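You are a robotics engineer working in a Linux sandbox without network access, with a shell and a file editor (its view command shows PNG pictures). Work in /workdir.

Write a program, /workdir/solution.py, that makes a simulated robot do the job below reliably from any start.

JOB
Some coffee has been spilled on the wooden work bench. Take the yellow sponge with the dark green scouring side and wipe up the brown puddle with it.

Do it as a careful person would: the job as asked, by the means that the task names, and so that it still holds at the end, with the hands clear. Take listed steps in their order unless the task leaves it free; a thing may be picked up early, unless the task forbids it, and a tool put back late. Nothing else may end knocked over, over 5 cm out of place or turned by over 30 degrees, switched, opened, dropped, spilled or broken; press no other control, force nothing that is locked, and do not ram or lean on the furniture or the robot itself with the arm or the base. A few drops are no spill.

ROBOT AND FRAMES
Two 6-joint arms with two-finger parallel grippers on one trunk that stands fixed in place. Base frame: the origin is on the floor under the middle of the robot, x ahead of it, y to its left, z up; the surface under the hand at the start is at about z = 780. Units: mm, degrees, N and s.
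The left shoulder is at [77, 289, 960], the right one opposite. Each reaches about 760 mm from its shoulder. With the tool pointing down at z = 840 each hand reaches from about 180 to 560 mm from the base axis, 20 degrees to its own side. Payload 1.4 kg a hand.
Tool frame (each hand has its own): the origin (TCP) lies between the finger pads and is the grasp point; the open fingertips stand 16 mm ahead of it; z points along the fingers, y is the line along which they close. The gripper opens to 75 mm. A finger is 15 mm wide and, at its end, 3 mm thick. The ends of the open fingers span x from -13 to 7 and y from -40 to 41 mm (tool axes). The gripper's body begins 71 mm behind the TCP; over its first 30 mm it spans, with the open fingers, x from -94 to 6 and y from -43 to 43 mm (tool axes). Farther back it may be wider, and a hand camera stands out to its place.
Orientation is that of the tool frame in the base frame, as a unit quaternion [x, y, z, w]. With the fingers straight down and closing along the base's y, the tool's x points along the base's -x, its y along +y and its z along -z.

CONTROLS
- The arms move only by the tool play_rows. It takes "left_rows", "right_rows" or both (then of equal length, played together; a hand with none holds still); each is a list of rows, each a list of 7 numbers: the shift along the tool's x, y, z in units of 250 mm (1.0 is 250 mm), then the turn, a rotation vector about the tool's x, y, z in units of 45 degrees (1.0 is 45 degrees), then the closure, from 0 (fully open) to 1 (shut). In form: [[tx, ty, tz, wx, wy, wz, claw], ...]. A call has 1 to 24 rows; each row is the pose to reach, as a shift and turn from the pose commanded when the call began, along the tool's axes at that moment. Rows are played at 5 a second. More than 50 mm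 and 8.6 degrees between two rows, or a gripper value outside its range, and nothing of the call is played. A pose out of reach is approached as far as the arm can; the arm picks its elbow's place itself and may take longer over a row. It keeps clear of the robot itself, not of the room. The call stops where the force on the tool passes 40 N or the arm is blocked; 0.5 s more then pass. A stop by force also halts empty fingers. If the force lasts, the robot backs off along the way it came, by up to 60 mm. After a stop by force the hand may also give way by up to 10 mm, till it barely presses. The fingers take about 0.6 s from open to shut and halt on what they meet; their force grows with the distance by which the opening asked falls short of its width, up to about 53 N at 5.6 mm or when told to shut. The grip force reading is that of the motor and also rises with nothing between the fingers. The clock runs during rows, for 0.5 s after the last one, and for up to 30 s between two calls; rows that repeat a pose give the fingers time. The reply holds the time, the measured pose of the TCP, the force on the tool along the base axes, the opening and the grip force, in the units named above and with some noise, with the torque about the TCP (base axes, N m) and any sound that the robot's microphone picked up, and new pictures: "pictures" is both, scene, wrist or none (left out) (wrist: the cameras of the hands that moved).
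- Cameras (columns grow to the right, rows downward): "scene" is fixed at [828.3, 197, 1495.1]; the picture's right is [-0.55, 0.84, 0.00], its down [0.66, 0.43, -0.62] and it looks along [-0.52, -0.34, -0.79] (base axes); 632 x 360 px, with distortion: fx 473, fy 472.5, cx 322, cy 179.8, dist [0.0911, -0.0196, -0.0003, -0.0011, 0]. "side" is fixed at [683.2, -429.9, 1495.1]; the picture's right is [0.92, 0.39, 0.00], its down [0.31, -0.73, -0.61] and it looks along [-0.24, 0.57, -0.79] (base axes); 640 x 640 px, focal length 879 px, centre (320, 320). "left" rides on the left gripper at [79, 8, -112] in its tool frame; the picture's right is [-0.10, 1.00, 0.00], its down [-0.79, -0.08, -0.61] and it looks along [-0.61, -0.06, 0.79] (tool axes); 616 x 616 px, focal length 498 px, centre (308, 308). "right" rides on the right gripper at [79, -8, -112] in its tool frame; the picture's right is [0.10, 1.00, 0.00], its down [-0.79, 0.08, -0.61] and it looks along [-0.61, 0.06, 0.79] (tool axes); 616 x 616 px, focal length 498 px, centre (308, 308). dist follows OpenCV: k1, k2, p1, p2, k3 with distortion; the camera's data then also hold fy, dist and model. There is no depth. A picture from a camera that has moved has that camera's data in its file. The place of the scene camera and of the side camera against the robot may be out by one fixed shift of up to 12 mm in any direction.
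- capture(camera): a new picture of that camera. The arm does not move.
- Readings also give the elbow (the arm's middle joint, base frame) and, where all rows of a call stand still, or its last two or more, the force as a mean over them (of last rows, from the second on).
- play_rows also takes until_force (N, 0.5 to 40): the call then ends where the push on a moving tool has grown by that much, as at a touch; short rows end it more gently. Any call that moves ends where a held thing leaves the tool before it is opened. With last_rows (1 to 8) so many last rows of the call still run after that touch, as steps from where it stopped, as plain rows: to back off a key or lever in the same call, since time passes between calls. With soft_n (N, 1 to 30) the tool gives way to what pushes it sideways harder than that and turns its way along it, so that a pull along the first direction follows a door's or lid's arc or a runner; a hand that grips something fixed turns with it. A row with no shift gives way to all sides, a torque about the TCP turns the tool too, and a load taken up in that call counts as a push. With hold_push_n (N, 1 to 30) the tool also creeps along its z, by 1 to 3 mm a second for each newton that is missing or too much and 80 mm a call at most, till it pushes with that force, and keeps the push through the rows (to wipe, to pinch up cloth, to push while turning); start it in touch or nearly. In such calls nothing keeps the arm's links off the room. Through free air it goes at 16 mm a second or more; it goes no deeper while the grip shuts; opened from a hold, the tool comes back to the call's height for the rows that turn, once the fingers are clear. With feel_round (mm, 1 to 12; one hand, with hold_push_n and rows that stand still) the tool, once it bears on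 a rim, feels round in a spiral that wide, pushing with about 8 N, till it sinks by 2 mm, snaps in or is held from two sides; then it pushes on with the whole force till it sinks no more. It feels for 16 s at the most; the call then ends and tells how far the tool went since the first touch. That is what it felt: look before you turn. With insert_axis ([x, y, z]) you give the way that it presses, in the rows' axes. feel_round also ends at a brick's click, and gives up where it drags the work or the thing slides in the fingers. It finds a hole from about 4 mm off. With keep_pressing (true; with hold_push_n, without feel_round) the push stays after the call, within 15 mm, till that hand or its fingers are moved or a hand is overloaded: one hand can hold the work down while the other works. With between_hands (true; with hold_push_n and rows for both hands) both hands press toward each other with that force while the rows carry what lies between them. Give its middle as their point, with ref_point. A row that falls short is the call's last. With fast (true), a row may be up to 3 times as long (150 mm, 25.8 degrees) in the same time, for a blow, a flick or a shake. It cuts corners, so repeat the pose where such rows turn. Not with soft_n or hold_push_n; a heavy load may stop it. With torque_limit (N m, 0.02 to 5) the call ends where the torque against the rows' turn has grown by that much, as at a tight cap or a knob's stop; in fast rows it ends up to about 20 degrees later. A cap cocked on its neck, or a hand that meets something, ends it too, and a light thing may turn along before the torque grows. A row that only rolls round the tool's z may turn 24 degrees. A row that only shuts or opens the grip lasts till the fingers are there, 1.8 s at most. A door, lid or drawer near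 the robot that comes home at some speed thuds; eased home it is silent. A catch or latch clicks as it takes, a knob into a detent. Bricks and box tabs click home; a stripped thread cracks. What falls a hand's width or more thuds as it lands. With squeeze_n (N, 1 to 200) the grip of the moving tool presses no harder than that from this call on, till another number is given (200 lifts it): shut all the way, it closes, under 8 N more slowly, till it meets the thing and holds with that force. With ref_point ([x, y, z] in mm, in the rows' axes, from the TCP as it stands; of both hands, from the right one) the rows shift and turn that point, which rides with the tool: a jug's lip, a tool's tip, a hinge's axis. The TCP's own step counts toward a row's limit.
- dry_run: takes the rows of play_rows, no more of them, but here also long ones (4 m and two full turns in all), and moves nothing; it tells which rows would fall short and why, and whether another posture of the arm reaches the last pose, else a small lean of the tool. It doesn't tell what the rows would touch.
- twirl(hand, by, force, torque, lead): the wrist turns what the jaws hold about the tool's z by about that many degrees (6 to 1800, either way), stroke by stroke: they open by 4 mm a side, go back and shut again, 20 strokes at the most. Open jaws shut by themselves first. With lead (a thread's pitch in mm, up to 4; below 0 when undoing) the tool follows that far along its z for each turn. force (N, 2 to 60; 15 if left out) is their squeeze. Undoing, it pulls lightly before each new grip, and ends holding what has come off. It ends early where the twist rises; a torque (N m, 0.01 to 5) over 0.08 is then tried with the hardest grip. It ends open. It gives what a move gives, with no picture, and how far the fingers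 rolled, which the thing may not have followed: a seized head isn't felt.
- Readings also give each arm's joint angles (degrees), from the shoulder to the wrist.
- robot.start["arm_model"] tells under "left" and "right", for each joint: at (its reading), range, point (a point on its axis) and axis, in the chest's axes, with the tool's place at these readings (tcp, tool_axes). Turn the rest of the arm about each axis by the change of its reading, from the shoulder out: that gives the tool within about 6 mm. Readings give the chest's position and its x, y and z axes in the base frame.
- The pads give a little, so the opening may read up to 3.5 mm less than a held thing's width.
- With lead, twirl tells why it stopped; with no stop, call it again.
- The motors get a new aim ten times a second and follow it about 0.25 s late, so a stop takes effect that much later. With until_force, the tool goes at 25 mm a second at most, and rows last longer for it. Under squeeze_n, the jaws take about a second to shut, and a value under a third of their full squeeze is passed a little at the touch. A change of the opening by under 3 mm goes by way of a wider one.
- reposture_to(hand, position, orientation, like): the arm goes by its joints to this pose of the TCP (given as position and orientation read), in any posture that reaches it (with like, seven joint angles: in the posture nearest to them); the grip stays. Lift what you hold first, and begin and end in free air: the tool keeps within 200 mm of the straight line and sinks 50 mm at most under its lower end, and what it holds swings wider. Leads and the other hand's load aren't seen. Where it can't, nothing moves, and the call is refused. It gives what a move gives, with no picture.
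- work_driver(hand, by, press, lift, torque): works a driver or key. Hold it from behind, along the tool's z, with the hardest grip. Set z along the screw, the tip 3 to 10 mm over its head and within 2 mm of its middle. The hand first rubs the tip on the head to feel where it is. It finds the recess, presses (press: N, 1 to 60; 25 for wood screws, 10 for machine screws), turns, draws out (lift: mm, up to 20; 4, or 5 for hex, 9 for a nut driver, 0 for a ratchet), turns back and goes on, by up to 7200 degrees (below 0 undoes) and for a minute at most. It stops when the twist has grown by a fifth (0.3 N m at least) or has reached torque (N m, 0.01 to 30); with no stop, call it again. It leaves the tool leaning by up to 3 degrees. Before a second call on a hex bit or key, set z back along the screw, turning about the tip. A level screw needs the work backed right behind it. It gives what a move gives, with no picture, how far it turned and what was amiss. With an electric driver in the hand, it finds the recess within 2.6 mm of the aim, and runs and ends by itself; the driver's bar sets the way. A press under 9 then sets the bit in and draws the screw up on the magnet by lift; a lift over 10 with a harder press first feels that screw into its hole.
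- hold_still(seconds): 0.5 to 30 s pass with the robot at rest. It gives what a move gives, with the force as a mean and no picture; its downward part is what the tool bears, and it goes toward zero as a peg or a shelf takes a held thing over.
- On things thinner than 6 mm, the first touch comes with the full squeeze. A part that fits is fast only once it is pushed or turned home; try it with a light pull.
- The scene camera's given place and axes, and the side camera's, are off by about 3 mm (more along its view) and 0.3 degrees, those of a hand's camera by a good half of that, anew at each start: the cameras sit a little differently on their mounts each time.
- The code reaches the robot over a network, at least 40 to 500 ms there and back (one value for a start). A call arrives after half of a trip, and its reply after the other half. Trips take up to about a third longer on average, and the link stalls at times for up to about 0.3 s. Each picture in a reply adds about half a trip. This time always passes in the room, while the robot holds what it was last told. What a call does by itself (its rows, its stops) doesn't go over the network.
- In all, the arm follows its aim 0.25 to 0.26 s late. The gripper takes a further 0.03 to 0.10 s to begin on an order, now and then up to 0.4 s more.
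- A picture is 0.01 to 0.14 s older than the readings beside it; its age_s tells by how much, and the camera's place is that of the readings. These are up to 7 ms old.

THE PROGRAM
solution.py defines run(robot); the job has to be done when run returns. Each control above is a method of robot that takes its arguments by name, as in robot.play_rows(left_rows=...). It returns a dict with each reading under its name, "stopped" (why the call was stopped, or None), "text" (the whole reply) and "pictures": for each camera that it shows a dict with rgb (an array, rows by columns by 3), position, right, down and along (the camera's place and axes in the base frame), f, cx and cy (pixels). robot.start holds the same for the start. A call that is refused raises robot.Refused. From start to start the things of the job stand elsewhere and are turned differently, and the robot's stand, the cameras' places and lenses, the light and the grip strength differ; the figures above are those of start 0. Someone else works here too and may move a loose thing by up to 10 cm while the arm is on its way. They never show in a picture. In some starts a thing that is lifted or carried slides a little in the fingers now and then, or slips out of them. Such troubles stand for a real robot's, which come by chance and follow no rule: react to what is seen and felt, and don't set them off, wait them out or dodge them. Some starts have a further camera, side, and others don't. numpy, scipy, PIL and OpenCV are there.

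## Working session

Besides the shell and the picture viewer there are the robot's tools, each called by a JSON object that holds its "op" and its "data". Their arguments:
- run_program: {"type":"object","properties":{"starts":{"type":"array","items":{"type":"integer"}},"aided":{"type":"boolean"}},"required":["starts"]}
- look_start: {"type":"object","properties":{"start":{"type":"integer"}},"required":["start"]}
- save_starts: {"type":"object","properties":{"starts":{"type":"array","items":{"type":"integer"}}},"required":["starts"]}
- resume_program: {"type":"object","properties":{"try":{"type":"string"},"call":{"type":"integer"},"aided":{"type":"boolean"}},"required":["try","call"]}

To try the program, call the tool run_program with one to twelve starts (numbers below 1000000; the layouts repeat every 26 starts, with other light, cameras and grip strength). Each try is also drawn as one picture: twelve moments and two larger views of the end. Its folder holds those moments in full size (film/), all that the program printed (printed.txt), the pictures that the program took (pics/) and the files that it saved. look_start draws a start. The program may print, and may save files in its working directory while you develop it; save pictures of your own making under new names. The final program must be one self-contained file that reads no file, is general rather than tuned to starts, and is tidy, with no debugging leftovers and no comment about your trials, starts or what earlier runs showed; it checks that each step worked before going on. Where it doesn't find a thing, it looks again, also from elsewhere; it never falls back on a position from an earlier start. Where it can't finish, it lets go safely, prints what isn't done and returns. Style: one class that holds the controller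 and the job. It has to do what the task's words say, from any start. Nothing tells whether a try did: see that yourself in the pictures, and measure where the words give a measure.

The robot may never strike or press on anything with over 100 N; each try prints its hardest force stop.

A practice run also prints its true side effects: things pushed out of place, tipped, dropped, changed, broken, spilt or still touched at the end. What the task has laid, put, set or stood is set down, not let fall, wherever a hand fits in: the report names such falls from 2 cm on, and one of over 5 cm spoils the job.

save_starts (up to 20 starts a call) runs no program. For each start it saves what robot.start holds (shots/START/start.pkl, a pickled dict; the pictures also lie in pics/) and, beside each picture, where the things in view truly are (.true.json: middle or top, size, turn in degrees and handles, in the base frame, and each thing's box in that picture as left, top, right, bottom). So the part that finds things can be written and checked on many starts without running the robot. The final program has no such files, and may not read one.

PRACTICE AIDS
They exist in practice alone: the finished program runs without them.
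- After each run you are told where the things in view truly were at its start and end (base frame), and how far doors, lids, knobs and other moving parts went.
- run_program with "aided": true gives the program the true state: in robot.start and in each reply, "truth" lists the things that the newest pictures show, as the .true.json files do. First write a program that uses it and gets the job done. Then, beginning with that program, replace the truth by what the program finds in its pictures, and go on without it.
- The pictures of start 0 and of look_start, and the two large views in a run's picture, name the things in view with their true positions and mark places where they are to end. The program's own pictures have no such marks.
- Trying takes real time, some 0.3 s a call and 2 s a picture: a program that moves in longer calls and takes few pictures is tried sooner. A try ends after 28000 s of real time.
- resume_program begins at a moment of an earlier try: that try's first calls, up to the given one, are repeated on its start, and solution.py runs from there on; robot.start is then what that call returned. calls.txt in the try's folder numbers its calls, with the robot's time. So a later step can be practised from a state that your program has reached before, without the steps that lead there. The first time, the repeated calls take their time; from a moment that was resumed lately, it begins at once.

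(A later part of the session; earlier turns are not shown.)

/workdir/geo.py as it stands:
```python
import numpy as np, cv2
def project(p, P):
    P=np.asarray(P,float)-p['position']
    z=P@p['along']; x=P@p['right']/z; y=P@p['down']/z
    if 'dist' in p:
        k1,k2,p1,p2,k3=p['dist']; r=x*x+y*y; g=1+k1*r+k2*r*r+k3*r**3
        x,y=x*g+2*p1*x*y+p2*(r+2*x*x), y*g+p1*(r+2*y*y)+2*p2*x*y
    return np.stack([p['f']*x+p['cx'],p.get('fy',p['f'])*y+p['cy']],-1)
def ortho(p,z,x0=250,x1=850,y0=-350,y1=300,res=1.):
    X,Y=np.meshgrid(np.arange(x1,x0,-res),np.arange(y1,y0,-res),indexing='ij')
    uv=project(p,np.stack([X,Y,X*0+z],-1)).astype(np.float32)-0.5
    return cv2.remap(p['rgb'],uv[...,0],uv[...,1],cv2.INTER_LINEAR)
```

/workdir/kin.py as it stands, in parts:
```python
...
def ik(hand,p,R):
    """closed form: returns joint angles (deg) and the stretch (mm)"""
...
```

{"op": "run_program", "data": {"starts": [16,18,12,13], "aided": true}}

```text
start 16: the program ran to its end; ended at 67 s after 65 calls; force stops 0; side effects: sponge was laid on the spill, not wiped over it; picture: runs/004_start16/film.png
truly, at the start (base frame, mm): sponge middle [579.0, -45.0, 796.0]; build plate middle [531.0, 200.0, 783.0], turned -90.0 degrees; sanding block middle [525.0, -155.0, 795.0], turned -28.0 degrees; printed cover middle [550.0, -280.0, 787.0], turned -98.0 degrees; resin gimbal plate middle [427.0, 420.0, 790.0], turned -70.0 degrees; printed bracket middle [525.0, -405.0, 793.0], turned -75.0 degrees; box of nitrile gloves middle [557.0, 430.0, 813.0], turned -90.0 degrees; bench scale tare button middle [721.0, 35.0, 799.0], slid to -0.0 (shut 0.0, open 2.0)
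truly, at the end (base frame, mm): sponge middle [579.0, -45.0, 796.0]; sanding block middle [525.0, -155.0, 795.0], turned -28.0 degrees; build plate middle [531.0, 200.0, 783.0], turned -90.0 degrees; printed cover middle [550.0, -280.0, 787.0], turned -98.0 degrees; resin gimbal plate middle [427.0, 420.0, 790.0], turned -70.0 degrees; bench scale tare button middle [721.0, 35.0, 799.0], slid to -0.0 (shut 0.0, open 2.0); printed bracket middle [525.0, -405.0, 793.0], turned -75.0 degrees; box of nitrile gloves middle [557.0, 430.0, 813.0], turned -90.0 degrees
truly, parts that move: bench scale tare button slides from 0 (shut) to 2 (open) mm: -0 at the start, -0 to -0 on the way, -0 at the end; charger start button slides from 0 (shut) to 2 (open) mm: -0 at the start, -0 to -0 on the way, -0 at the end; charger mode dial turns from 0 (shut) to 180 (open) degrees: 0 at the start, 0 to 0 on the way, 0 at the end
-39. 860.] err [-1.  -4.7 -0.4] [-0.3  0.   0.1] F [-1.1, -3.8, -0.1] gap 74.9 0.1 None
45 creep t 49.5 cmd [324. -37. 860.] err [ 0.7 -3.1  0.5] [-0.  -0.1 -0.1] F [-1.8, -4.0, 0.7] gap 74.9 0.0 None
46 creep t 50.4 cmd [324. -35. 860.] err [ 0.7 -5.1  0.6] [-0.  -0.1 -0.1] F [-0.6, -2.9, 0.5] gap 74.9 0.1 None
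47 creep t 51.2 cmd [324. -33. 860.] err [ 0.7 -7.   0.7] [-0.  -0.1 -0.1] F [-1.8, -3.6, 0.7] gap 74.9 0.1 None
48 creep t 52.0 cmd [324. -31. 860.] err [ 0.7 -8.9  0.7] [-0.  -0.1 -0.1] F [-1.5, -3.2, -0.1] gap 74.9 0.0 None
49 creep t 52.9 cmd [324. -29. 860.] err [  0.7 -10.9   0.7] [-0.  -0.1 -0.1] F [-1.2, -2.8, 0.9] gap 74.9 0.1 None
50 creep t 53.7 cmd [324. -27. 860.] err [  0.7 -12.8   0.7] [-0.  -0.2 -0.1] F [-1.3, -2.4, 0.7] gap 74.9 0.0 None
51 creep t 54.6 cmd [324. -25. 860.] err [  0.7 -14.8   0.7] [-0.  -0.2 -0.1] F [-1.0, -3.4, 0.4] gap 74.9 0.1 None
52 creep t 55.4 cmd [324. -23. 860.] err [  0.7 -16.7   0.7] [-0.  -0.2 -0.1] F [-1.0, -2.5, -0.4] gap 74.9 0.1 None
53 creep t 56.2 cmd [324. -21. 860.] err [  0.7 -18.7   0.8] [-0.  -0.2 -0.1] F [-1.4, -2.9, -0.3] gap 74.9 0.1 None
54 creep t 57.1 cmd [324. -23. 860.] err [  1.1 -17.    0.9] [-0.  -0.2 -0.1] F [1.7, 0.3, -0.7] gap 74.9 0.0 None
55 creep t 57.9 cmd [324. -25. 860.] err [  1.1 -15.1   0.8] [-0.  -0.2 -0.1] F [1.8, 2.3, 0.5] gap 74.9 0.0 None
56 creep t 59.0 cmd [324. -27. 860.] err [  0.6 -15.7  -1. ] [-0.2  0.  -0.3] F [3.5, 4.1, -0.1] gap 74.9 0.0 None
57 creep t 59.8 cmd [324. -29. 860.] err [ -0.1 -15.6  -2.3] [-0.5  0.2 -0.1] F [1.4, 3.6, 0.2] gap 74.9 0.1 None
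58 creep t 60.6 cmd [324. -31. 860.] err [  0.  -15.3  -1.9] [-0.5  0.2 -0.1] F [1.4, 2.9, -0.8] gap 74.9 0.0 None
59 creep t 61.5 cmd [324. -33. 860.] err [ -0.9 -16.5  -2.2] [-0.6  0.3 -0. ] F [1.9, 4.2, -1.0] gap 74.9 0.1 None
60 creep t 62.3 cmd [324. -35. 860.] err [ -0.5 -15.8  -3.3] [-0.6  0.3 -0. ] F [1.9, 3.6, -0.7] gap 74.9 0.1 None
61 creep t 63.2 cmd [324. -37. 860.] err [ -0.5 -16.3  -3.3] [-0.7  0.2 -0.2] F [1.2, 3.8, 0.2] gap 74.9 0.1 None
62 creep t 64.0 cmd [324. -39. 860.] err [ -0.1 -16.1  -1.9] [-0.6  0.2 -0.3] F [1.8, 4.4, -0.9] gap 74.9 0.1 None
63 creep t 64.9 cmd [324. -41. 860.] err [  0.  -16.2  -2.4] [-0.6  0.4 -0.3] F [1.6, 3.2, -0.8] gap 74.9 0.0 None
64 creep t 65.7 cmd [324. -43. 860.] err [  0.1 -15.2  -1.8] [-0.5  0.2 -0.2] F [2.6, 3.9, -0.4] gap 74.9 0.1 None
65 creep t 66.6 cmd [324. -45. 860.] err [  0.1 -14.9  -1.1] [-0.5  0.2 -0.2] F [1.4, 4.0, -0.8] gap 74.9 0.0 None

start 18: the program ran to its end; ended at 61 s after 65 calls; force stops 0; side effects: sponge was laid on the spill, not wiped over it; picture: runs/004_start18/film.png
truly, at the start (base frame, mm): sponge middle [524.0, -11.0, 796.0]; sanding block middle [475.0, -205.0, 795.0], turned -28.0 degrees; build plate middle [447.0, 150.0, 783.0], turned -90.0 degrees; printed cover middle [500.0, -330.0, 787.0], turned -98.0 degrees; resin gimbal plate middle [343.0, 370.0, 790.0], turned -70.0 degrees; printed bracket middle [475.0, -455.0, 793.0], turned -75.0 degrees; box of nitrile gloves middle [473.0, 380.0, 813.0], turned -90.0 degrees; bench scale tare button middle [637.0, -15.0, 799.0], slid to -0.0 (shut 0.0, open 2.0); printed bracket middle [560.0, -500.0, 793.0], turned -35.0 degrees; wash tub middle [613.0, 370.0, 825.0], turned -90.0 degrees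; charger start button middle [719.0, -274.0, 808.0], slid to -0.0 (shut 0.0, open 2.0)
truly, at the end (base frame, mm): sponge middle [524.0, -11.0, 796.0]; build plate middle [447.0, 150.0, 783.0], turned -90.0 degrees; resin gimbal plate middle [343.0, 370.0, 790.0], turned -70.0 degrees; box of nitrile gloves middle [473.0, 380.0, 813.0], turned -90.0 degrees; sanding block middle [475.0, -205.0, 795.0], turned -28.0 degrees; bench scale tare button middle [637.0, -15.0, 799.0], slid to -0.0 (shut 0.0, open 2.0); glue stick middle [663.0, 215.0, 828.0], turned -90.0 degrees; wash tub middle [613.0, 370.0, 825.0], turned -90.0 degrees; printed cover middle [500.0, -330.0, 787.0], turned -98.0 degrees
truly, parts that move: bench scale tare button slides from 0 (shut) to 2 (open) mm: -0 at the start, -0 to -0 on the way, -0 at the end; charger start button slides from 0 (shut) to 2 (open) mm: -0 at the start, -0 to -0 on the way, -0 at the end; charger mode dial turns from 0 (shut) to 180 (open) degrees: 0 at the start, 0 to 0 on the way, 0 at the end
p t 44.5 cmd [324.  -5. 860.] err [-98.8 -22.8  67.1] [0.1 0.9 0.2] F [-0.4, -6.4, -1.9] gap 75.1 0.1 None
45 creep t 45.3 cmd [324.  -3. 860.] err [-98.3 -23.3  66.4] [0.  0.9 0.3] F [-0.2, -2.2, -1.5] gap 75.1 0.1 None
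46 creep t 46.1 cmd [324.  -1. 860.] err [-97.6 -22.7  66.7] [-0.1  0.9  0.2] F [0.8, -4.1, -2.8] gap 75.1 0.1 None
47 creep t 46.9 cmd [324.   1. 860.] err [-97.8 -22.5  66.6] [0.1 0.9 0.2] F [0.1, -6.5, -2.5] gap 75.1 0.0 None
48 creep t 47.6 cmd [324.   3. 860.] err [-97.8 -22.5  66.8] [0.2 0.9 0.3] F [-0.8, -4.1, -1.0] gap 75.1 0.0 None
49 creep t 48.4 cmd [324.   5. 860.] err [-97.8 -22.5  66.9] [0.2 0.9 0.3] F [0.5, -4.2, -0.9] gap 75.1 0.0 None
50 creep t 49.2 cmd [324.   7. 860.] err [-98.  -22.2  67.3] [0.2 0.9 0.3] F [-0.4, -3.6, -1.4] gap 75.1 0.0 None
51 creep t 50.0 cmd [324.   9. 860.] err [-98.  -23.   67.1] [0.2 0.9 0.3] F [-1.0, -4.8, -0.5] gap 75.1 0.0 None
52 creep t 50.8 cmd [324.  11. 860.] err [-98.5 -22.4  66.7] [0.2 0.9 0.3] F [0.4, -4.1, -1.6] gap 75.1 0.0 None
53 creep t 51.7 cmd [324.  13. 860.] err [-98.7 -22.2  67.1] [0.3 0.9 0.3] F [-0.5, -4.0, -1.5] gap 75.1 0.0 None
54 creep t 52.5 cmd [324.  11. 860.] err [-98.5 -20.3  67.1] [0.3 0.9 0.2] F [1.1, 1.2, 0.9] gap 75.1 0.1 None
55 creep t 53.3 cmd [324.   9. 860.] err [-98.2 -18.5  67. ] [0.3 0.9 0.2] F [1.1, 3.2, -0.8] gap 75.1 0.0 None
56 creep t 54.1 cmd [324.   7. 860.] err [-98.6 -19.3  64.9] [-0.2  1.1  0.2] F [0.5, 3.2, 0.4] gap 75.1 0.0 None
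57 creep t 54.9 cmd [324.   5. 860.] err [-99.  -19.2  65.5] [-0.1  1.2  0.1] F [0.6, 3.4, 0.6] gap 75.1 0.1 None
58 creep t 55.6 cmd [324.   3. 860.] err [-99.2 -18.9  65.1] [-0.1  1.2  0.1] F [0.8, 2.8, 0.4] gap 75.1 0.0 None
59 creep t 56.4 cmd [324.   1. 860.] err [-99.3 -18.8  65. ] [-0.1  1.2  0.1] F [0.1, 3.5, -0.1] gap 75.1 0.0 None
60 creep t 57.2 cmd [324.  -1. 860.] err [-98.8 -19.9  65.4] [-0.1  1.   0.1] F [-0.2, 4.1, 0.5] gap 75.1 0.1 None
61 creep t 58.0 cmd [324.  -3. 860.] err [-98.8 -18.8  65.1] [-0.1  1.   0.1] F [-0.1, 3.5, 0.3] gap 75.1 0.1 None
62 creep t 58.8 cmd [324.  -5. 860.] err [-98.7 -18.7  65.2] [-0.1  1.   0.1] F [0.5, 3.7, -0.3] gap 75.1 0.1 None
63 creep t 59.5 cmd [324.  -7. 860.] err [-98.5 -19.2  64.9] [-0.1  1.   0.1] F [0.3, 4.6, 1.3] gap 75.1 0.1 None
64 creep t 60.3 cmd [324.  -9. 860.] err [-98.3 -19.3  65.4] [-0.2  1.  -0.1] F [0.1, 4.5, 0.5] gap 75.1 0.0 None
65 creep t 61.1 cmd [324. -11. 860.] err [-98.2 -19.8  65.3] [-0.1  1.   0.1] F [-0.2, 4.2, 0.0] gap 75.1 0.0 None

start 12: the program ran to its end; ended at 70 s after 65 calls; force stops 0; side effects: sponge was laid on the spill, not wiped over it; picture: runs/004_start12/film.png
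truly, at the start (base frame, mm): sponge middle [568.0, 26.0, 796.0]; sanding block middle [525.0, -105.0, 795.0], turned -28.0 degrees; build plate middle [507.0, 250.0, 783.0], turned -90.0 degrees; printed cover middle [550.0, -230.0, 787.0], turned -98.0 degrees; printed bracket middle [525.0, -355.0, 793.0], turned -75.0 degrees; resin gimbal plate middle [403.0, 470.0, 790.0], turned -70.0 degrees; bench scale tare button middle [697.0, 85.0, 799.0], slid to -0.0 (shut 0.0, open 2.0); printed bracket middle [610.0, -400.0, 793.0], turned -35.0 degrees; box of nitrile gloves middle [533.0, 480.0, 813.0], turned -90.0 degrees; support offcut middle [510.0, -495.0, 784.0], turned 20.0 degrees
truly, at the end (base frame, mm): sponge middle [566.0, 25.0, 796.0]; sanding block middle [525.0, -105.0, 795.0], turned -28.0 degrees; build plate middle [507.0, 250.0, 783.0], turned -90.0 degrees; printed cover middle [550.0, -230.0, 787.0], turned -98.0 degrees; printed bracket middle [525.0, -355.0, 793.0], turned -75.0 degrees; bench scale tare button middle [697.0, 85.0, 799.0], slid to -0.0 (shut 0.0, open 2.0); resin gimbal plate middle [403.0, 470.0, 790.0], turned -70.0 degrees; printed bracket middle [610.0, -400.0, 793.0], turned -35.0 degrees; support offcut middle [510.0, -495.0, 784.0], turned 20.0 degrees
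truly, parts that move: bench scale tare button slides from 0 (shut) to 2 (open) mm: -0 at the start, -0 to -0 on the way, -0 at the end; charger start button slides from 0 (shut) to 2 (open) mm: -0 at the start, -0 to -0 on the way, -0 at the end; charger mode dial turns from 0 (shut) to 180 (open) degrees: 0 at the start, 0 to 0 on the way, 0 at the end
1.7, 1.5] gap 75.0 0.0 None
44 creep t 50.9 cmd [324.  32. 860.] err [ 7.4  2.2 -1.9] [-1.1 -0.6 -1.2] F [1.3, -3.4, 0.9] gap 75.0 0.1 None
45 creep t 51.8 cmd [324.  34. 860.] err [ 6.8  3.8 -4.3] [-0.8 -0.3 -1.1] F [1.1, -3.6, -0.9] gap 75.0 0.1 None
46 creep t 52.7 cmd [324.  36. 860.] err [ 6.7  2.7 -4.4] [-0.7 -0.3 -1. ] F [1.9, -4.2, -1.7] gap 75.0 0.0 None
47 creep t 53.6 cmd [324.  38. 860.] err [ 7.6  3.1 -4. ] [-0.7 -0.3 -1. ] F [1.4, -4.5, -0.7] gap 75.0 0.2 None
48 creep t 54.5 cmd [324.  40. 860.] err [ 7.1  3.4 -3.9] [-0.7 -0.3 -1. ] F [2.1, -3.1, -1.3] gap 75.0 0.1 None
49 creep t 55.3 cmd [324.  42. 860.] err [ 6.8  4.  -4.8] [-0.7 -0.2 -1. ] F [0.4, -2.2, -0.5] gap 75.0 0.1 None
50 creep t 56.2 cmd [324.  44. 860.] err [ 7.6  3.7 -4.6] [-0.7 -0.2 -1. ] F [1.1, -3.6, -0.8] gap 75.0 0.1 None
51 creep t 57.1 cmd [324.  46. 860.] err [ 7.3  3.8 -4.4] [-0.8 -0.3 -1.1] F [2.6, -4.5, -0.8] gap 75.0 0.0 None
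52 creep t 58.0 cmd [324.  48. 860.] err [ 7.   3.8 -3.8] [-0.8 -0.3 -1. ] F [1.5, -4.2, -0.4] gap 75.0 0.2 None
53 creep t 58.9 cmd [324.  50. 860.] err [ 7.4  3.9 -4.5] [-0.7 -0.3 -1. ] F [2.6, -5.5, -0.5] gap 75.0 0.0 None
54 creep t 59.8 cmd [324.  48. 860.] err [ 7.2  5.6 -4.7] [-0.8 -0.2 -1.1] F [0.7, -1.4, -0.7] gap 75.0 0.0 None
55 creep t 60.7 cmd [324.  46. 860.] err [ 6.8  7.2 -4.8] [-0.8 -0.2 -1.1] F [-0.6, 1.1, -0.8] gap 75.0 0.0 None
56 creep t 61.6 cmd [324.  44. 860.] err [ 8.1  6.  -2.7] [-1.1 -0.6 -1.2] F [-2.0, 5.6, -0.6] gap 75.0 0.0 None
57 creep t 62.5 cmd [324.  42. 860.] err [ 9.1  6.3 -1. ] [-1.4 -0.7 -1.3] F [-2.1, 2.3, 0.4] gap 75.0 0.1 None
58 creep t 63.4 cmd [324.  40. 860.] err [ 8.4  5.8 -0.8] [-1.5 -0.7 -1.3] F [-1.0, 3.9, 1.6] gap 75.0 0.0 None
59 creep t 64.3 cmd [324.  38. 860.] err [ 7.6  5.3 -0.4] [-1.6 -0.6 -1.5] F [-2.4, 3.5, 0.3] gap 75.0 0.1 None
60 creep t 65.2 cmd [324.  36. 860.] err [ 7.9  5.3 -0.3] [-1.6 -0.6 -1.5] F [-1.2, 3.0, 0.3] gap 75.0 0.1 None
61 creep t 66.1 cmd [324.  34. 860.] err [7.8 5.  0. ] [-1.6 -0.5 -1.4] F [-1.3, 3.9, -0.7] gap 75.0 0.1 None
62 creep t 67.0 cmd [324.  32. 860.] err [ 7.4  5.7 -0.1] [-1.6 -0.5 -1.4] F [-1.6, 3.4, -1.3] gap 75.0 0.0 None
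63 creep t 67.8 cmd [324.  30. 860.] err [7.4 5.4 0. ] [-1.6 -0.4 -1.4] F [-2.1, 3.3, -0.4] gap 75.0 0.1 None
64 creep t 68.7 cmd [324.  28. 860.] err [7.6 5.3 0. ] [-1.6 -0.5 -1.4] F [-0.3, 2.0, -1.5] gap 75.0 0.0 None
65 creep t 69.6 cmd [324.  26. 860.] err [ 7.4  4.8 -0.7] [-1.6 -0.4 -1.5] F [-3.2, 6.1, -0.8] gap 75.0 0.0 None

start 13: the program ran to its end; ended at 77 s after 65 calls; force stops 0; side effects: sponge was laid on the spill, not wiped over it; picture: runs/004_start13/film.png
truly, at the start (base frame, mm): sponge middle [507.0, 32.0, 796.0]; sanding block middle [475.0, -155.0, 795.0], turned -28.0 degrees; build plate middle [466.0, 200.0, 783.0], turned -90.0 degrees; printed cover middle [500.0, -280.0, 787.0], turned -98.0 degrees; resin gimbal plate middle [362.0, 420.0, 790.0], turned -70.0 degrees; printed bracket middle [475.0, -405.0, 793.0], turned -75.0 degrees; box of nitrile gloves middle [492.0, 430.0, 813.0], turned -90.0 degrees; bench scale tare button middle [656.0, 35.0, 799.0], slid to -0.0 (shut 0.0, open 2.0); glue stick middle [682.0, 265.0, 828.0], turned -90.0 degrees
truly, at the end (base frame, mm): sponge middle [507.0, 32.0, 796.0]; build plate middle [466.0, 200.0, 783.0], turned -90.0 degrees; sanding block middle [475.0, -155.0, 795.0], turned -28.0 degrees; bench scale tare button middle [656.0, 35.0, 799.0], slid to -0.0 (shut 0.0, open 2.0); printed cover middle [500.0, -280.0, 787.0], turned -98.0 degrees; printed bracket middle [475.0, -405.0, 793.0], turned -75.0 degrees; resin gimbal plate middle [362.0, 420.0, 790.0], turned -70.0 degrees; bench scale middle [742.0, 90.0, 789.0], turned -90.0 degrees; glue stick middle [682.0, 265.0, 828.0], turned -90.0 degrees; box of nitrile gloves middle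 [492.0, 430.0, 813.0], turned -90.0 degrees
truly, parts that move: bench scale tare button slides from 0 (shut) to 2 (open) mm: -0 at the start, -0 to -0 on the way, -0 at the end; charger start button slides from 0 (shut) to 2 (open) mm: -0 at the start, -0 to -0 on the way, -0 at the end; charger mode dial turns from 0 (shut) to 180 (open) degrees: 0 at the start, 0 to 0 on the way, 0 at the end
t 56.1 cmd [324.  38. 860.] err [46.9 13.5 -7.8] [-7.9 -2.  -7.2] F [-0.2, -1.0, 1.1] gap 75.0 0.0 None
45 creep t 57.1 cmd [324.  40. 860.] err [48.3 13.7 -8.3] [-7.9 -1.8 -7.2] F [0.6, -2.3, 1.0] gap 75.0 0.2 None
46 creep t 58.1 cmd [324.  42. 860.] err [48.  13.1 -9.2] [-7.9 -1.8 -7.2] F [1.3, -2.9, -0.1] gap 75.0 0.2 None
47 creep t 59.1 cmd [324.  44. 860.] err [ 47.3  13.4 -11.1] [-7.8 -1.5 -7.3] F [1.4, -2.2, 0.1] gap 75.0 0.0 None
48 creep t 60.1 cmd [324.  46. 860.] err [ 47.4  13.4 -12.2] [-7.6 -1.4 -7.2] F [2.1, -2.8, -1.4] gap 75.0 0.1 None
49 creep t 61.1 cmd [324.  48. 860.] err [ 47.2  14.2 -13.9] [-7.5 -1.3 -7.2] F [2.2, -2.9, -1.0] gap 75.0 0.0 None
50 creep t 62.0 cmd [324.  50. 860.] err [ 47.2  13.7 -14. ] [-7.5 -1.3 -7.2] F [3.1, -3.3, -0.5] gap 75.0 0.2 None
51 creep t 63.2 cmd [324.  52. 860.] err [ 48.5  14.1 -13.9] [-7.5 -1.3 -7.2] F [2.1, -2.4, -0.8] gap 75.0 0.0 None
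52 creep t 64.2 cmd [324.  54. 860.] err [ 48.5  14.2 -15.2] [-7.5 -1.3 -7.2] F [2.6, -4.1, 0.0] gap 75.0 0.0 None
53 creep t 65.2 cmd [324.  56. 860.] err [ 47.4  14.4 -15. ] [-7.5 -1.3 -7.2] F [1.2, -2.2, -1.5] gap 75.0 0.1 None
54 creep t 66.1 cmd [324.  54. 860.] err [ 47.2  16.2 -15. ] [-7.5 -1.3 -7.2] F [1.2, -0.5, -1.0] gap 75.0 0.1 None
55 creep t 67.1 cmd [324.  52. 860.] err [ 46.3  16.9 -14.8] [-7.5 -1.3 -7.5] F [0.3, 0.5, -1.3] gap 75.0 0.0 None
56 creep t 68.2 cmd [324.  50. 860.] err [ 46.9  17.3 -13.8] [-7.6 -1.4 -7.5] F [-1.2, 2.2, -1.5] gap 75.0 0.1 None
57 creep t 69.2 cmd [324.  48. 860.] err [ 47.9  16.6 -11.8] [-7.9 -1.7 -7.6] F [-1.8, 2.3, 0.4] gap 75.0 0.0 None
58 creep t 70.2 cmd [324.  46. 860.] err [ 47.   16.3 -11. ] [-8.1 -1.7 -7.8] F [-2.3, 3.4, 0.1] gap 75.0 0.0 None
59 creep t 71.2 cmd [324.  44. 860.] err [47.6 16.  -9.4] [-8.4 -1.9 -7.7] F [-3.9, 4.0, 0.0] gap 75.0 0.0 None
60 creep t 72.2 cmd [324.  42. 860.] err [46.6 15.5 -9.4] [-8.4 -1.9 -7.7] F [-1.5, 3.6, 1.0] gap 75.0 0.0 None
61 creep t 73.1 cmd [324.  40. 860.] err [46.5 16.  -9.5] [-8.4 -1.9 -7.7] F [-2.6, 2.5, 0.1] gap 75.0 0.0 None
62 creep t 74.1 cmd [324.  38. 860.] err [46.4 15.7 -9. ] [-8.3 -1.9 -7.8] F [-1.0, 1.9, 0.7] gap 75.0 0.1 None
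63 creep t 75.1 cmd [324.  36. 860.] err [46.4 16.7 -8.1] [-8.3 -1.9 -7.8] F [-2.2, 3.7, 0.8] gap 75.0 0.0 None
64 creep t 76.1 cmd [324.  34. 860.] err [45.5 17.3 -8. ] [-8.3 -1.9 -7.8] F [-1.7, 3.3, 0.4] gap 75.0 0.0 None
65 creep t 77.1 cmd [324.  32. 860.] err [45.6 16.4 -7.4] [-8.4 -1.9 -7.7] F [-1.5, 2.8, 0.4] gap 75.0 0.0 None
```

```bash
cd /workdir; python3 - <<'E'
import pickle,numpy as np
from kin import *
np.set_printoptions(precision=2,suppress=True,linewidth=200)
for s,h in ((16,'right'),(18,'right'),(12,'left'),(13,'left')):
    L=pickle.load(open(f'runs/004_start{s}/log.pkl','rb'))
    base=set(L[0]['r'].keys()); n=0
    for i,l in enumerate(L):
        ex={k:v for k,v in l['r'].items() if k not in base and 'mean' not in k and 'allow' not in k}
        if ex and n<3: print(s,i,ex); n+=1
    if s in(16,12):
      prev=None
      for i,l in enumerate(L[:30]):
        q,D=ik(h,*l['cmd']); r=l['r']
        qm,_=ik(h,np.array(r[h+'_position']),Rot.from_quat(r[h+'_orientation']).as_matrix())
        qm=np.array(r[h+'_joint angles'])
        J=[0,1,3,4,5,6]
        if prev is not None: print(i,l['tag'][:4],'step',(q-prev)[J].round(1),'err',(qm-q)[J].round(1),(np.array(r[h+'_position'])-l['cmd'][0]).round(1))
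        prev=q
E
```

```text
1 far step [  8.2  17.7   6.9 -52.5  19.5   4.2] err [-0.  -0.7  0.2 -0.1 -0.4  0.4] [-1.1  1.1  3.6]
2 far step [-2.9  8.9 -7.1 -2.7 -1.4 -2.8] err [ 0.2 -0.5  0.6  0.3  0.3  0.2] [-3.5 -0.1  1.5]
3 hove step [ -3.1  11.4 -15.1   2.9  -1.5  -2.9] err [ 0.4 -0.5  0.3 -0.1  0.3  0.3] [-0.8  2.4  3.9]
4 hove step [ 1.   2.2 -2.   0.1  0.5  0.9] err [-0.2 -0.5  0.4 -0.2 -0.1 -0.2] [ 0.9 -1.9  2.7]
5 stil step [0. 0. 0. 0. 0. 0.] err [-0.2 -0.5  0.4 -0.2 -0.1 -0.2] [ 0.8 -1.8  2.5]
6 hove step [-2.1 -0.2 -1.2  0.8 -1.  -1.9] err [ 0.1 -0.1  0.1 -0.2  0.1 -0. ] [0.  1.3 1.2]
7 hove step [ 0.4 -0.5  0.2  0.4  0.2  0.4] err [-0.2  0.3  0.  -0.6  0.  -0.4] [ 2.2 -0.4 -1.8]
8 hove step [ 1.9 -3.2  5.8 -2.1  0.9  1.8] err [-0.3  0.9  0.3 -0.2 -0.5 -0.5] [-1.8 -3.1 -9.8]
9 stil step [0. 0. 0. 0. 0. 0.] err [-0.3  0.9  0.4 -0.1 -0.5 -0.5] [ -2.   -3.  -10.1]
10 hove step [-0.4  2.1 -2.4  0.3 -0.2 -0.3] err [-0.  -0.9  1.  -0.3 -0.4 -0.2] [-2.  -0.9  2.9]
11 hove step [-1.7 -1.7  2.6 -1.3 -0.8 -1.6] err [ 0.3  0.6 -0.1  0.2  0.2  0.1] [-2.5  1.7 -4.9]
12 hove step [ 0.7 -1.4  0.5  1.   0.3  0.6] err [-0.1  0.6 -0.  -0.5 -0.1 -0.3] [ 0.6  0.  -5.4]
13 stil step [0. 0. 0. 0. 0. 0.] err [-0.1  0.7  0.1 -0.5 -0.1 -0.4] [ 0.5 -0.1 -5.9]
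14 hove step [ 0.4  0.9 -2.8  2.1  0.2  0.4] err [-0.1 -0.1  0.9 -0.3 -0.3 -0.2] [-2.7 -1.6 -4.1]
15 hove step [-0.4  5.3 -7.2  1.8 -0.2 -0.3] err [ 0.2 -1.4  1.1 -0.7 -0.2  0.1] [-1.2  2.2  7. ]
16 hove step [-0.4 -6.4  9.3 -3.  -0.2 -0.4] err [0.4 0.8 0.3 0.2 0.  0.2] [-4.6  1.3 -9.6]
17 stil step [0. 0. 0. 0. 0. 0.] err [0.4 0.8 0.3 0.2 0.  0.3] [-4.7  1.2 -9.7]
18 turn step [ -2.4 -17.2  29.6 -17.6 -17.1  -5.3] err [ 0.3  1.1 -0.7  0.5  0.3  0.4] [-0.1  2.6 -5.1]
19 turn step [ 8.1  0.7 -0.6  6.  21.3 30.7] err [-0.  -0.4  0.4 -0.4 -0.1 -0.2] [-0.1  0.4  1.7]
20 turn step [ -4.9   2.2  -7.8   4.1 -11.  -21.2] err [ 0.2 -0.7  1.  -1.   0.4  0.2] [-0.5  0.6  2. ]
21 turn step [ 1.   3.7 -6.   6.7 -8.8 -7.9] err [-0.4 -0.8  0.9 -0.7  0.3  0.1] [ 1.4 -3.5  2.1]
22 turn step [  1.7 -10.3  18.5 -18.5  11.9  -7.4] err [-0.1  0.5 -0.2  0.2 -0.3  0.1] [-0.2 -0.4 -3.3]
23 turn step [ 2.   3.9 -4.7  4.9  8.4  3.9] err [-0.2 -0.9  0.9 -0.7 -0.6 -0.3] [-0.5 -0.6  3.2]
24 turn step [ -1.8   9.1 -20.3  20.8 -14.2  -4.9] err [ 0.2 -1.   1.1 -0.9  0.3  0.1] [-1.6  0.9  2.7]
25 turn step [ -1.   -5.   14.1 -17.6  12.4  36.5] err [ 0.1  0.6  0.   0.  -0.4 -0.4] [-2.6  1.1 -5.8]
26 back step [  4.7  -3.1   4.3   2.3   0.6 -17.7] err [-0.   0.8 -0.3 -0.1 -0.2  0.4] [ 0.5  0.9 -4.5]
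27 back step [ 4.5 -7.4 11.  -2.2  2.   4.3] err [-0.3  0.7 -0.6  0.6 -0.5 -0.3] [ 0.4 -0.6 -2.8]
28 back step [ 5.5 -6.6  9.  -0.3  2.3  5.4] err [-0.   0.9 -0.4  0.  -0.5 -0. ] [ 0.2  1.9 -3.6]
29 back step [ 6.7 -5.7  7.   1.6  2.5  6.8] err [-0.   1.1 -0.4 -0.8 -0.4  0. ] [ 1.3  3.7 -4. ]
18 1 {'right hand out of reach, approached as far as the arm can': 'row 8 (row 8: the arm would meet the other arm; short by 6.0 mm and 1.0 degrees)'}
18 2 {'right hand out of reach, approached as far as the arm can': 'row 1 (row 1: the arm would meet the other arm; short by 20.0 mm and 0.0 degrees)'}
18 3 {'right hand out of reach, approached as far as the arm can': 'row 1 (row 1: the arm would meet the other arm; short by 27.0 mm and 0.0 degrees)'}
12 18 {'left hand out of reach, approached as far as the arm can': 'row 3 (row 3: the arm would meet the other arm; short by 7.0 mm and 2.0 degrees)'}
1 far step [  7.6  14.4  -2.6 -35.5  23.3   8.7] err [-0.4 -0.6  0.2  0.2 -0.2 -0.2] [1.  3.1 3.6]
2 far step [-3.1  8.5 -6.8 -2.9 -1.3 -3.1] err [-0.1 -1.   1.1 -0.5  0.1  0.1] [-0.8  2.   2.8]
3 hove step [ -3.4  11.3 -15.1   2.7  -1.5  -3.2] err [ 0.1 -0.9  0.4 -0.6  0.1  0.2] [ 1.8 -1.6  6.7]
4 hove step [-1.  -1.2  4.1 -3.3 -0.5 -1. ] err [ 0.1  0.4 -0.1 -0.4 -0.   0.3] [ 1.2 -1.8 -1.9]
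5 stil step [0. 0. 0. 0. 0. 0.] err [ 0.1  0.4 -0.1 -0.4 -0.   0.3] [ 1.1 -1.7 -2.1]
6 hove step [  0.8   4.7 -10.2   5.8   0.4   0.8] err [-0.4 -1.3  1.2 -1.1 -0.4 -0.4] [3.1 2.3 6.8]
7 hove step [-0.  -1.3  1.7 -0.4 -0.  -0. ] err [-0.4  0.   0.4 -0.4 -0.4 -0.2] [ 0.7  2.7 -3. ]
8 hove step [ 0.4 -5.7 10.5 -4.6  0.2  0.4] err [-0.4  0.8  0.2 -0.2 -0.5 -0.4] [-0.4  3.3 -8.2]
9 stil step [0. 0. 0. 0. 0. 0.] err [-0.4  0.8  0.2 -0.2 -0.5 -0.4] [-0.7  3.2 -8.4]
10 hove step [-0.5  1.8 -1.8 -0.1 -0.2 -0.5] err [-0.  -1.   0.6 -0.3 -0.2 -0. ] [-0.1 -0.4  5.8]
11 hove step [ 1.3  3.1 -6.3  3.6  0.6  1.2] err [-0.3 -1.   1.  -0.7 -0.5 -0.3] [1.2 1.8 4.7]
12 hove step [ 0.1 -2.3  2.3  0.   0.   0.1] err [-0.2  1.2 -0.4 -0.3 -0.4 -0.3] [ 0.8  0.5 -9.2]
13 stil step [0. 0. 0. 0. 0. 0.] err [-0.2  1.2 -0.4 -0.3 -0.4 -0.3] [ 0.7  0.5 -9.2]
14 hove step [-0.6 -0.7  0.1  0.4 -0.3 -0.6] err [ 0.1  1.2 -0.3 -0.2 -0.2  0.2] [-0.1 -1.8 -8.5]
15 hove step [-1.5  3.4 -3.8 -0.2 -0.7 -1.5] err [ 0.1 -1.5  0.7 -0.5  0.1  0.3] [ 0.5 -2.2 10.2]
16 hove step [ 2.3 -2.1  1.4  1.5  1.   2.2] err [-0.4  0.6 -0.3 -0.2 -0.4 -0.4] [ 2.5  2.  -4.3]
17 stil step [0. 0. 0. 0. 0. 0.] err [-0.4  0.7 -0.3 -0.2 -0.5 -0.4] [ 2.3  1.8 -4.5]
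18 turn step [  8.    4.8 -10.6  24.2  13.   17.9] err [-1.1 -2.3  2.8 -4.  -1.5 -2.6] [8.8 0.6 6.8]
19 turn step [ -1.1 -20.5  39.  -36.2  -9.8 -32.3] err [-0.8  0.7  0.4 -1.8 -1.3 -1.1] [ 5.2  1.  -6.3]
20 turn step [ -1.2  10.5 -23.3  21.1   2.6  19.1] err [-0.7 -1.3  1.6 -2.7 -1.8 -2.1] [ 4.6 -0.8  2.7]
21 turn step [-2.   2.5 -4.5 12.2 -1.8 11.8] err [-0.7 -1.1  1.  -2.3 -0.9 -2.3] [6.4 0.3 3.7]
22 turn step [  5.   -9.5  17.9 -21.1   8.2   5.9] err [-1.3  0.1  1.  -2.5 -2.  -2.3] [ 6.   2.9 -5.9]
23 turn step [ -1.8  -4.    9.6 -13.2  -6.3  -6.3] err [-0.9  0.6  0.5 -2.3 -1.5 -1.6] [ 5.8  1.2 -5.7]
24 turn step [ -4.8   8.  -19.3  26.4  -6.6   7.3] err [-0.7 -0.8  1.1 -2.2 -1.  -2.3] [5.4 0.7 2. ]
25 turn step [  3.   -1.9   9.4 -22.3   4.3 -42.2] err [-1.2  0.9  0.1 -1.5 -1.8 -1.1] [ 6.8  3.3 -7.8]
26 back step [ 0.1 -6.6 10.5 -1.5 -1.2 23.8] err [-1.3  0.8  0.2 -1.8 -1.3 -2.2] [ 7.4  4.  -6.2]
27 back step [ 4.6 -7.2 11.2 -2.1  1.8  4.6] err [-1.5  0.3  1.4 -2.9 -2.  -2.5] [ 5.7  4.4 -7.2]
28 back step [ 5.5 -6.2  8.9 -0.2  2.   5.7] err [-1.8 -0.1  2.  -3.6 -2.  -3.1] [ 6.2  5.9 -6.9]
29 back step [ 6.5 -5.2  6.9  1.6  2.1  7. ] err [-2.3 -0.3  1.9 -4.3 -1.8 -3.6] [ 9.8  4.2 -4.6]
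13 18 {'left hand out of reach, approached as far as the arm can': 'row 2 (row 2: the arm would meet the other arm; short by 22.0 mm and 6.0 degrees)'}
```

```bash
cd /workdir; cat > vis0.py <<'E'
import numpy as np, cv2
from scipy.spatial.transform import Rotation as Rot
from scipy.optimize import least_squares
from scipy import ndimage as ndi
from geo import project
def wood(p):
    X,Y=np.meshgrid(np.arange(300,700,8.),np.arange(-300,200,8.))
    P=np.stack([X,Y,X*0+780],-1).reshape(-1,3); P=P[(P-p['position'])@p['along']>30]
    uv=project(p,P).astype(int); H,W=p['rgb'].shape[:2]
    uv=uv[(uv[:,0]>=0)&(uv[:,0]<W)&(uv[:,1]>=0)&(uv[:,1]<H)]
    c=p['rgb'][uv[:,1],uv[:,0]].astype(float)+1
    a,b=np.log(c[:,0]/c[:,1]),np.log(c[:,1]/c[:,2])
    k=(a>.05)&(a<.75)&(b>.1)&(b<.8)&(c[:,0]>70)
    return np.median(c[k],0)
def green(p):
    n=cv2.GaussianBlur(p['rgb'].astype(np.float32),(0,0),0.8)/wood(p)
    r,g,b=n[...,0],n[...,1],n[...,2]
    return (g-r)/(g+r+.02),n
def outline(p):
    s,n=green(p); m=((s>.2)&(n[...,1]>.75*n[...,2])).astype(np.uint8)
    m=cv2.morphologyEx(m,cv2.MORPH_OPEN,np.ones((3,3)))
    cs,_=cv2.findContours(m,cv2.RETR_EXTERNAL,cv2.CHAIN_APPROX_NONE)
    c=max(cs,key=cv2.contourArea)[:,0].astype(float)
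    c=ndi.gaussian_filter1d(c,2,axis=0,mode='wrap')
    t=np.roll(c,-4,0)-np.roll(c,4,0); nr=np.c_[-t[:,1],t[:,0]]; nr/=np.linalg.norm(nr,axis=1)[:,None]+1e-9
    d=np.arange(-4,4.1,.5); q=c[:,None]+nr[:,None]*d[None,:,None]
    f=ndi.map_coordinates(n[...,0]-.6*n[...,1],[q[...,1],q[...,0]],order=1,mode='nearest')
    lo,hi=f[:,:2].mean(1),f[:,-2:].mean(1)
    fr=np.clip((f-lo[:,None])/(hi-lo+1e-6)[:,None],0,1)
    e=c+nr*((.5-fr.mean(1))*8.5)[:,None]+.5
    H,W=m.shape
    ok=(c.min(1)>5)&(c[:,0]<W-6)&(c[:,1]<H-6)&(hi-lo>.03)
    return e[ok],ok.mean()
def model(sh):
    L,W,r,t,bv,bh=sh; pts=[]
    for ins,z in ((0,-t),(0,-bh),(bv*.3,-bh*.3),(bv,0)):
        for k,(sx,sy) in enumerate(((1,1),(-1,1),(-1,-1),(1,-1))):
            for a in np.radians(np.linspace(0,90,5)+90*k):
                pts.append([sx*(L/2-r)+(r-ins)*np.cos(a),sy*(W/2-r)+(r-ins)*np.sin(a),z])
    return np.array(pts)
def resid(p,e,M,x):
    uv=project(p,M@Rot.from_rotvec(x[3:]).as_matrix().T+x[:3])
    h=uv[cv2.convexHull(uv.astype(np.float32),returnPoints=False)[:,0]]
    t=np.roll(h,-1,0)-h; n=np.c_[t[:,1],-t[:,0]]; n/=np.linalg.norm(n,axis=1)[:,None]+1e-12
    return (e@n.T-(h*n).sum(1)).max(1)
E
cat > cal.py <<'E'
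import pickle
from vis0 import *
np.set_printoptions(precision=2,suppress=True,linewidth=200)
sh=np.array([90,60,8,6,2,2.]); D=[]
for s,h in ((16,'right'),(12,'left'),(13,'left')):
    L=pickle.load(open(f'runs/004_start{s}/log.pkl','rb'))
    sp=L[0]['r']['truth'][0]; c=np.array(sp['corners'])[:,:2]; e=max([c[0]-c[1],c[1]-c[2]],key=np.linalg.norm); yaw=(np.arctan2(e[1],e[0])+np.pi/2)%np.pi-np.pi/2
    for i,l in enumerate(L[1:30],1):
        p=l['r']['pictures'].get(h)
        if p is None: continue
        e,fr=outline(p); e=e[::4]
        if fr<.9: continue
        x0=np.r_[sp['centre'][:2],812,0,0,yaw]
        x=least_squares(lambda x:resid(p,e,model(sh),np.r_[x,x0[3:]]),x0[:3]).x
        o=least_squares(lambda x:resid(p,e,model(sh),x),np.r_[x,x0[3:]],x_scale=[1,1,1,.02,.02,.02],loss='soft_l1')
        if np.abs(o.fun).mean()<2: D.append([s,i,h,l['r'],p,e,o.x,x0])
def allres(v,upd=False):
    M=model(np.r_[v[0],60,v[1:]]); out=[]
    for d in D[::1 if upd else 2]:
        o=least_squares(lambda x:resid(d[4],d[5],M,x),d[6],x_scale=[1,1,1,.02,.02,.02],method='lm')
        if upd:d[6]=o.x; d.append(np.abs(o.fun).mean())
        out.append(o.fun)
    return np.concatenate(out)
o=least_squares(allres,[90,8,6,2,2.],diff_step=3e-3,max_nfev=12); print(o.x,np.abs(o.fun).mean()); allres(o.x,True)
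for s,i,h,r,p,e,x,x0,m in D:
    E=Rot.from_rotvec(x0[3:])*Rot.from_rotvec(x[3:]).inv(); tcp=np.array(r[h+'_position'])
    print(s,i,tcp,'tcp err',(E.apply(tcp-x[:3])+x0[:3]-tcp).round(1),'rot',np.degrees(E.as_rotvec()).round(1),round(m,2))
E
time python3 cal.py
```

```text
[88.46  7.88  6.96  2.34  2.22] 0.2193336139883955
16 1 [457.9 -43.9 903.6] tcp err [15.4  7.5 -5.8] rot [ 2.3 -3.5 -2. ] 0.15
16 2 [495.5 -45.1 871.5] tcp err [12.3  8.1 -4.1] rot [ 2.  -3.4 -1.7] 0.12
16 3 [548.2 -42.6 853.9] tcp err [ 9.2  7.4 -2.3] rot [ 1.9 -3.6 -1.8] 0.16
16 4 [550.2 -36.1 844.2] tcp err [10.2  4.2 -2.4] rot [ 1.9 -3.4 -2. ] 0.19
16 6 [559.8 -48.2 849.4] tcp err [ 7.6  8.4 -2.1] rot [ 1.7 -3.6 -1.8] 0.17
16 7 [559.1 -47.6 849.4] tcp err [ 8.7  7.  -2.5] rot [ 1.7 -3.5 -1.9] 0.16
16 8 [535.9 -42.  841.1] tcp err [11.2  5.4 -3.6] rot [ 1.8 -3.3 -1.9] 0.18
16 10 [542.9 -39.  848.2] tcp err [ 9.   5.8 -3.2] rot [ 1.8 -3.3 -1.8] 0.19
16 11 [545.4 -52.1 842.8] tcp err [ 9.8  8.5 -2.1] rot [ 1.7 -3.6 -1.8] 0.16
16 12 [542.5 -50.7 850.6] tcp err [10.6  6.1 -3.2] rot [ 1.7 -3.4 -2. ] 0.15
16 14 [541.  -47.  857.4] tcp err [10.4  5.9 -3.5] rot [ 1.8 -3.5 -2. ] 0.14
16 15 [558.9 -37.4 858. ] tcp err [ 8.6  6.2 -1.7] rot [ 2.  -3.7 -1.8] 0.2
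16 16 [539.  -51.8 851.7] tcp err [ 9.   8.3 -4.8] rot [ 1.6 -3.2 -1.8] 0.14
16 18 [479.5 -57.8 859.8] tcp err [11.9  9.8 -1.2] rot [ 1.5 -2.7 -1.7] 0.21
16 19 [460.5 -43.5 860.1] tcp err [16.8  4.6 -1.8] rot [ 2.1 -3.3 -1.8] 0.13
16 20 [482.2 -54.  875.6] tcp err [13.3  9.1 -3.6] rot [ 1.9 -3.3 -1.9] 0.16
16 22 [466.5 -62.1 870.9] tcp err [13.6  9.2 -1.2] rot [ 2.1 -2.8 -1.8] 0.15
16 23 [469.5 -65.3 869. ] tcp err [14.3  8.9 -1.8] rot [ 2.3 -3.2 -1.6] 0.16
16 25 [492.2 -47.  857.8] tcp err [13.2  6.2 -1.8] rot [ 1.9 -3.2 -1.6] 0.12
16 26 [450.5 -44.1 855.5] tcp err [17.6  7.5 -3.4] rot [ 2.1 -3.4 -2. ] 0.17
16 27 [400.4 -45.6 857.2] tcp err [20.2  8.3 -4.2] rot [ 2.2 -3.2 -1.9] 0.15
16 28 [350.2 -43.1 856.4] tcp err [23.5  9.  -4.7] rot [ 2.5 -3.1 -1.8] 0.13
16 29 [301.3 -41.3 856. ] tcp err [26.1 10.3 -5.4] rot [ 2.7 -3.  -1.8] 0.2
12 1 [449.   29.1 903.6] tcp err [ 19.8  14.5 -20.9] rot [4.4 2.2 0.7] 0.14
12 2 [487.2  28.  872.8] tcp err [ 17.1  12.8 -17.7] rot [3.8 2.4 0.4] 0.17
12 3 [539.8  24.4 856.7] tcp err [ 13.3  12.8 -16.5] rot [3.6 2.6 0.3] 0.15
12 6 [551.9  23.8 855. ] tcp err [ 13.7  15.  -15.9] rot [3.5 2.5 0.6] 0.18
12 7 [546.6  26.5 848.2] tcp err [ 13.2  15.5 -16.4] rot [ 1.9  2.5 -1.3] 2.03
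12 11 [538.1  19.  852.4] tcp err [ 16.2  15.6 -16.2] rot [3.3 2.7 6. ] 0.16
12 12 [531.7  20.8 846.8] tcp err [ 14.7  14.8 -16. ] rot [2.6 3.2 5.1] 1.37
12 14 [532.6  23.8 853. ] tcp err [ 13.8  11.9 -17.2] rot [3.  2.9 5.2] 0.69
12 15 [549.6  29.2 861.2] tcp err [ 12.9  12.6 -16.8] rot [3.1 2.5 5.7] 0.39
12 16 [535.1  19.9 857. ] tcp err [ 15.3  15.3 -17.6] rot [3.4 2.8 5.9] 0.2
12 19 [454.8  28.1 852.1] tcp err [ 20.5   4.9 -15.7] rot [3.7 2.6 6. ] 0.19
12 20 [476.3  15.6 876.3] tcp err [ 19.5   7.8 -15.9] rot [3.9 2.4 5.7] 0.14
12 21 [460.3  39.1 871. ] tcp err [  50.2 -145.   145.3] rot [25.9 43.8 20.7] 1.63
12 22 [461.7  12.2 868.3] tcp err [ 14.9  16.3 -11.2] rot [2.  3.2 1. ] 1.85
12 23 [464.8   7.5 860.1] tcp err [ 22.    8.9 -18.1] rot [3.9 2.6 5.9] 0.19
12 25 [490.6  26.2 855.8] tcp err [ 18.2   8.8 -15.8] rot [3.9 2.9 6.2] 0.24
12 26 [457.4  30.  853.8] tcp err [10.7 -0.2 -9.2] rot [5.1 4.8 9.3] 1.45
12 27 [405.7  30.4 852.8] tcp err [ 25.6   3.9 -17.1] rot [4.2 2.3 6. ] 0.12
12 28 [356.2  31.9 853.1] tcp err [ 30.3   1.3 -17.4] rot [4.3 1.8 5.8] 0.16
12 29 [309.8  30.2 855.4] tcp err [ 34.9  -0.7 -17.4] rot [4.8 1.2 5.5] 0.17
13 1 [387.4  31.7 905. ] tcp err [12.9 -9.1 -3. ] rot [-1.9 -4.2  1.3] 0.11
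13 2 [424.5  35.4 871.8] tcp err [10.4 -9.9 -0.1] rot [-1.7 -4.1  1.2] 0.12
13 3 [472.5  34.3 850.9] tcp err [ 7.8 -8.4  1.5] rot [-1.5 -4.2  1.1] 0.13
13 4 [477.1  43.1 842.9] tcp err [ 7.6 -9.3  2.5] rot [-1.4 -4.1  1.1] 0.16
13 6 [489.8  30.5 852.4] tcp err [ 7.6 -6.3  2. ] rot [-1.5 -4.3  1.3] 0.15
13 7 [487.8  31.3 850.7] tcp err [ 8.  -6.7  1.4] rot [-1.4 -4.2  1.3] 0.14
13 8 [466.6  38.8 845.1] tcp err [ 9.5 -7.4  1.1] rot [-1.4 -4.   1.3] 0.16
13 10 [470.3  39.2 845.9] tcp err [ 7.7 -9.4  1.9] rot [-1.5 -4.1  1.1] 0.15
13 11 [477.9  24.  850.2] tcp err [ 8.4 -6.3  1.8] rot [-1.6 -4.1  1.3] 0.14
13 12 [471.3  26.3 847.8] tcp err [ 9.3 -6.6  1.2] rot [-1.6 -4.   1.3] 0.14
13 14 [472.1  29.  855.5] tcp err [ 7.4 -8.8  0.8] rot [-1.6 -4.1  1. ] 0.13
13 15 [486.3  37.8 854.9] tcp err [ 6.6 -8.7  1.5] rot [-1.4 -4.3  1.2] 0.14
13 16 [470.6  24.6 853.7] tcp err [ 8.5 -7.   0.7] rot [-1.6 -4.1  1.2] 0.14
13 18 [451.3  22.6 858.7] tcp err [10.2 -6.3 -0.3] rot [-1.8 -4.1  1.3] 0.13
13 19 [433.5  37.5 846.7] tcp err [  6.9 -12.2   3.9] rot [-0.9 -4.   1.2] 0.72
13 20 [452.1  26.6 871.6] tcp err [  8.3 -10.1  -0.1] rot [-1.5 -4.2  1.1] 0.12
13 21 [438.   49.5 860.8] tcp err [  9.9 -10.3  -2.8] rot [-1.3 -4.3  0.9] 0.11
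13 22 [438.5  23.9 866.3] tcp err [10.7 -6.2  1.9] rot [-1.7 -3.9  1.4] 0.13
13 23 [440.4  19.3 857.3] tcp err [ 8.4 -9.5  5.2] rot [-0.9 -3.1  3.3] 1.35
13 24 [440.1  45.  866.9] tcp err [ 9.8 -8.9 -2.3] rot [-1.2 -4.4  1. ] 0.12
13 25 [467.6  33.4 855.1] tcp err [ 6.9 -9.6  3.9] rot [-1.6 -3.6  1.5] 0.29
13 26 [493.7  31.7 858.6] tcp err [ 5.8 -9.1  3.2] rot [-1.3 -4.2  1.3] 0.13
13 27 [446.6  37.7 852. ] tcp err [10.1 -8.5  2.8] rot [-1.4 -3.7  1.5] 0.16
13 28 [396.5  44.7 849.7] tcp err [13.  -9.2  3.4] rot [-2.  -3.5  1.4] 0.47
13 29 [346.6  50.7 846.8] tcp err [ 15.4 -10.    3.9] rot [-2.4 -3.4  1.1] 0.32
real	0m9.365s
user	0m8.998s
sys	0m0.355s
```

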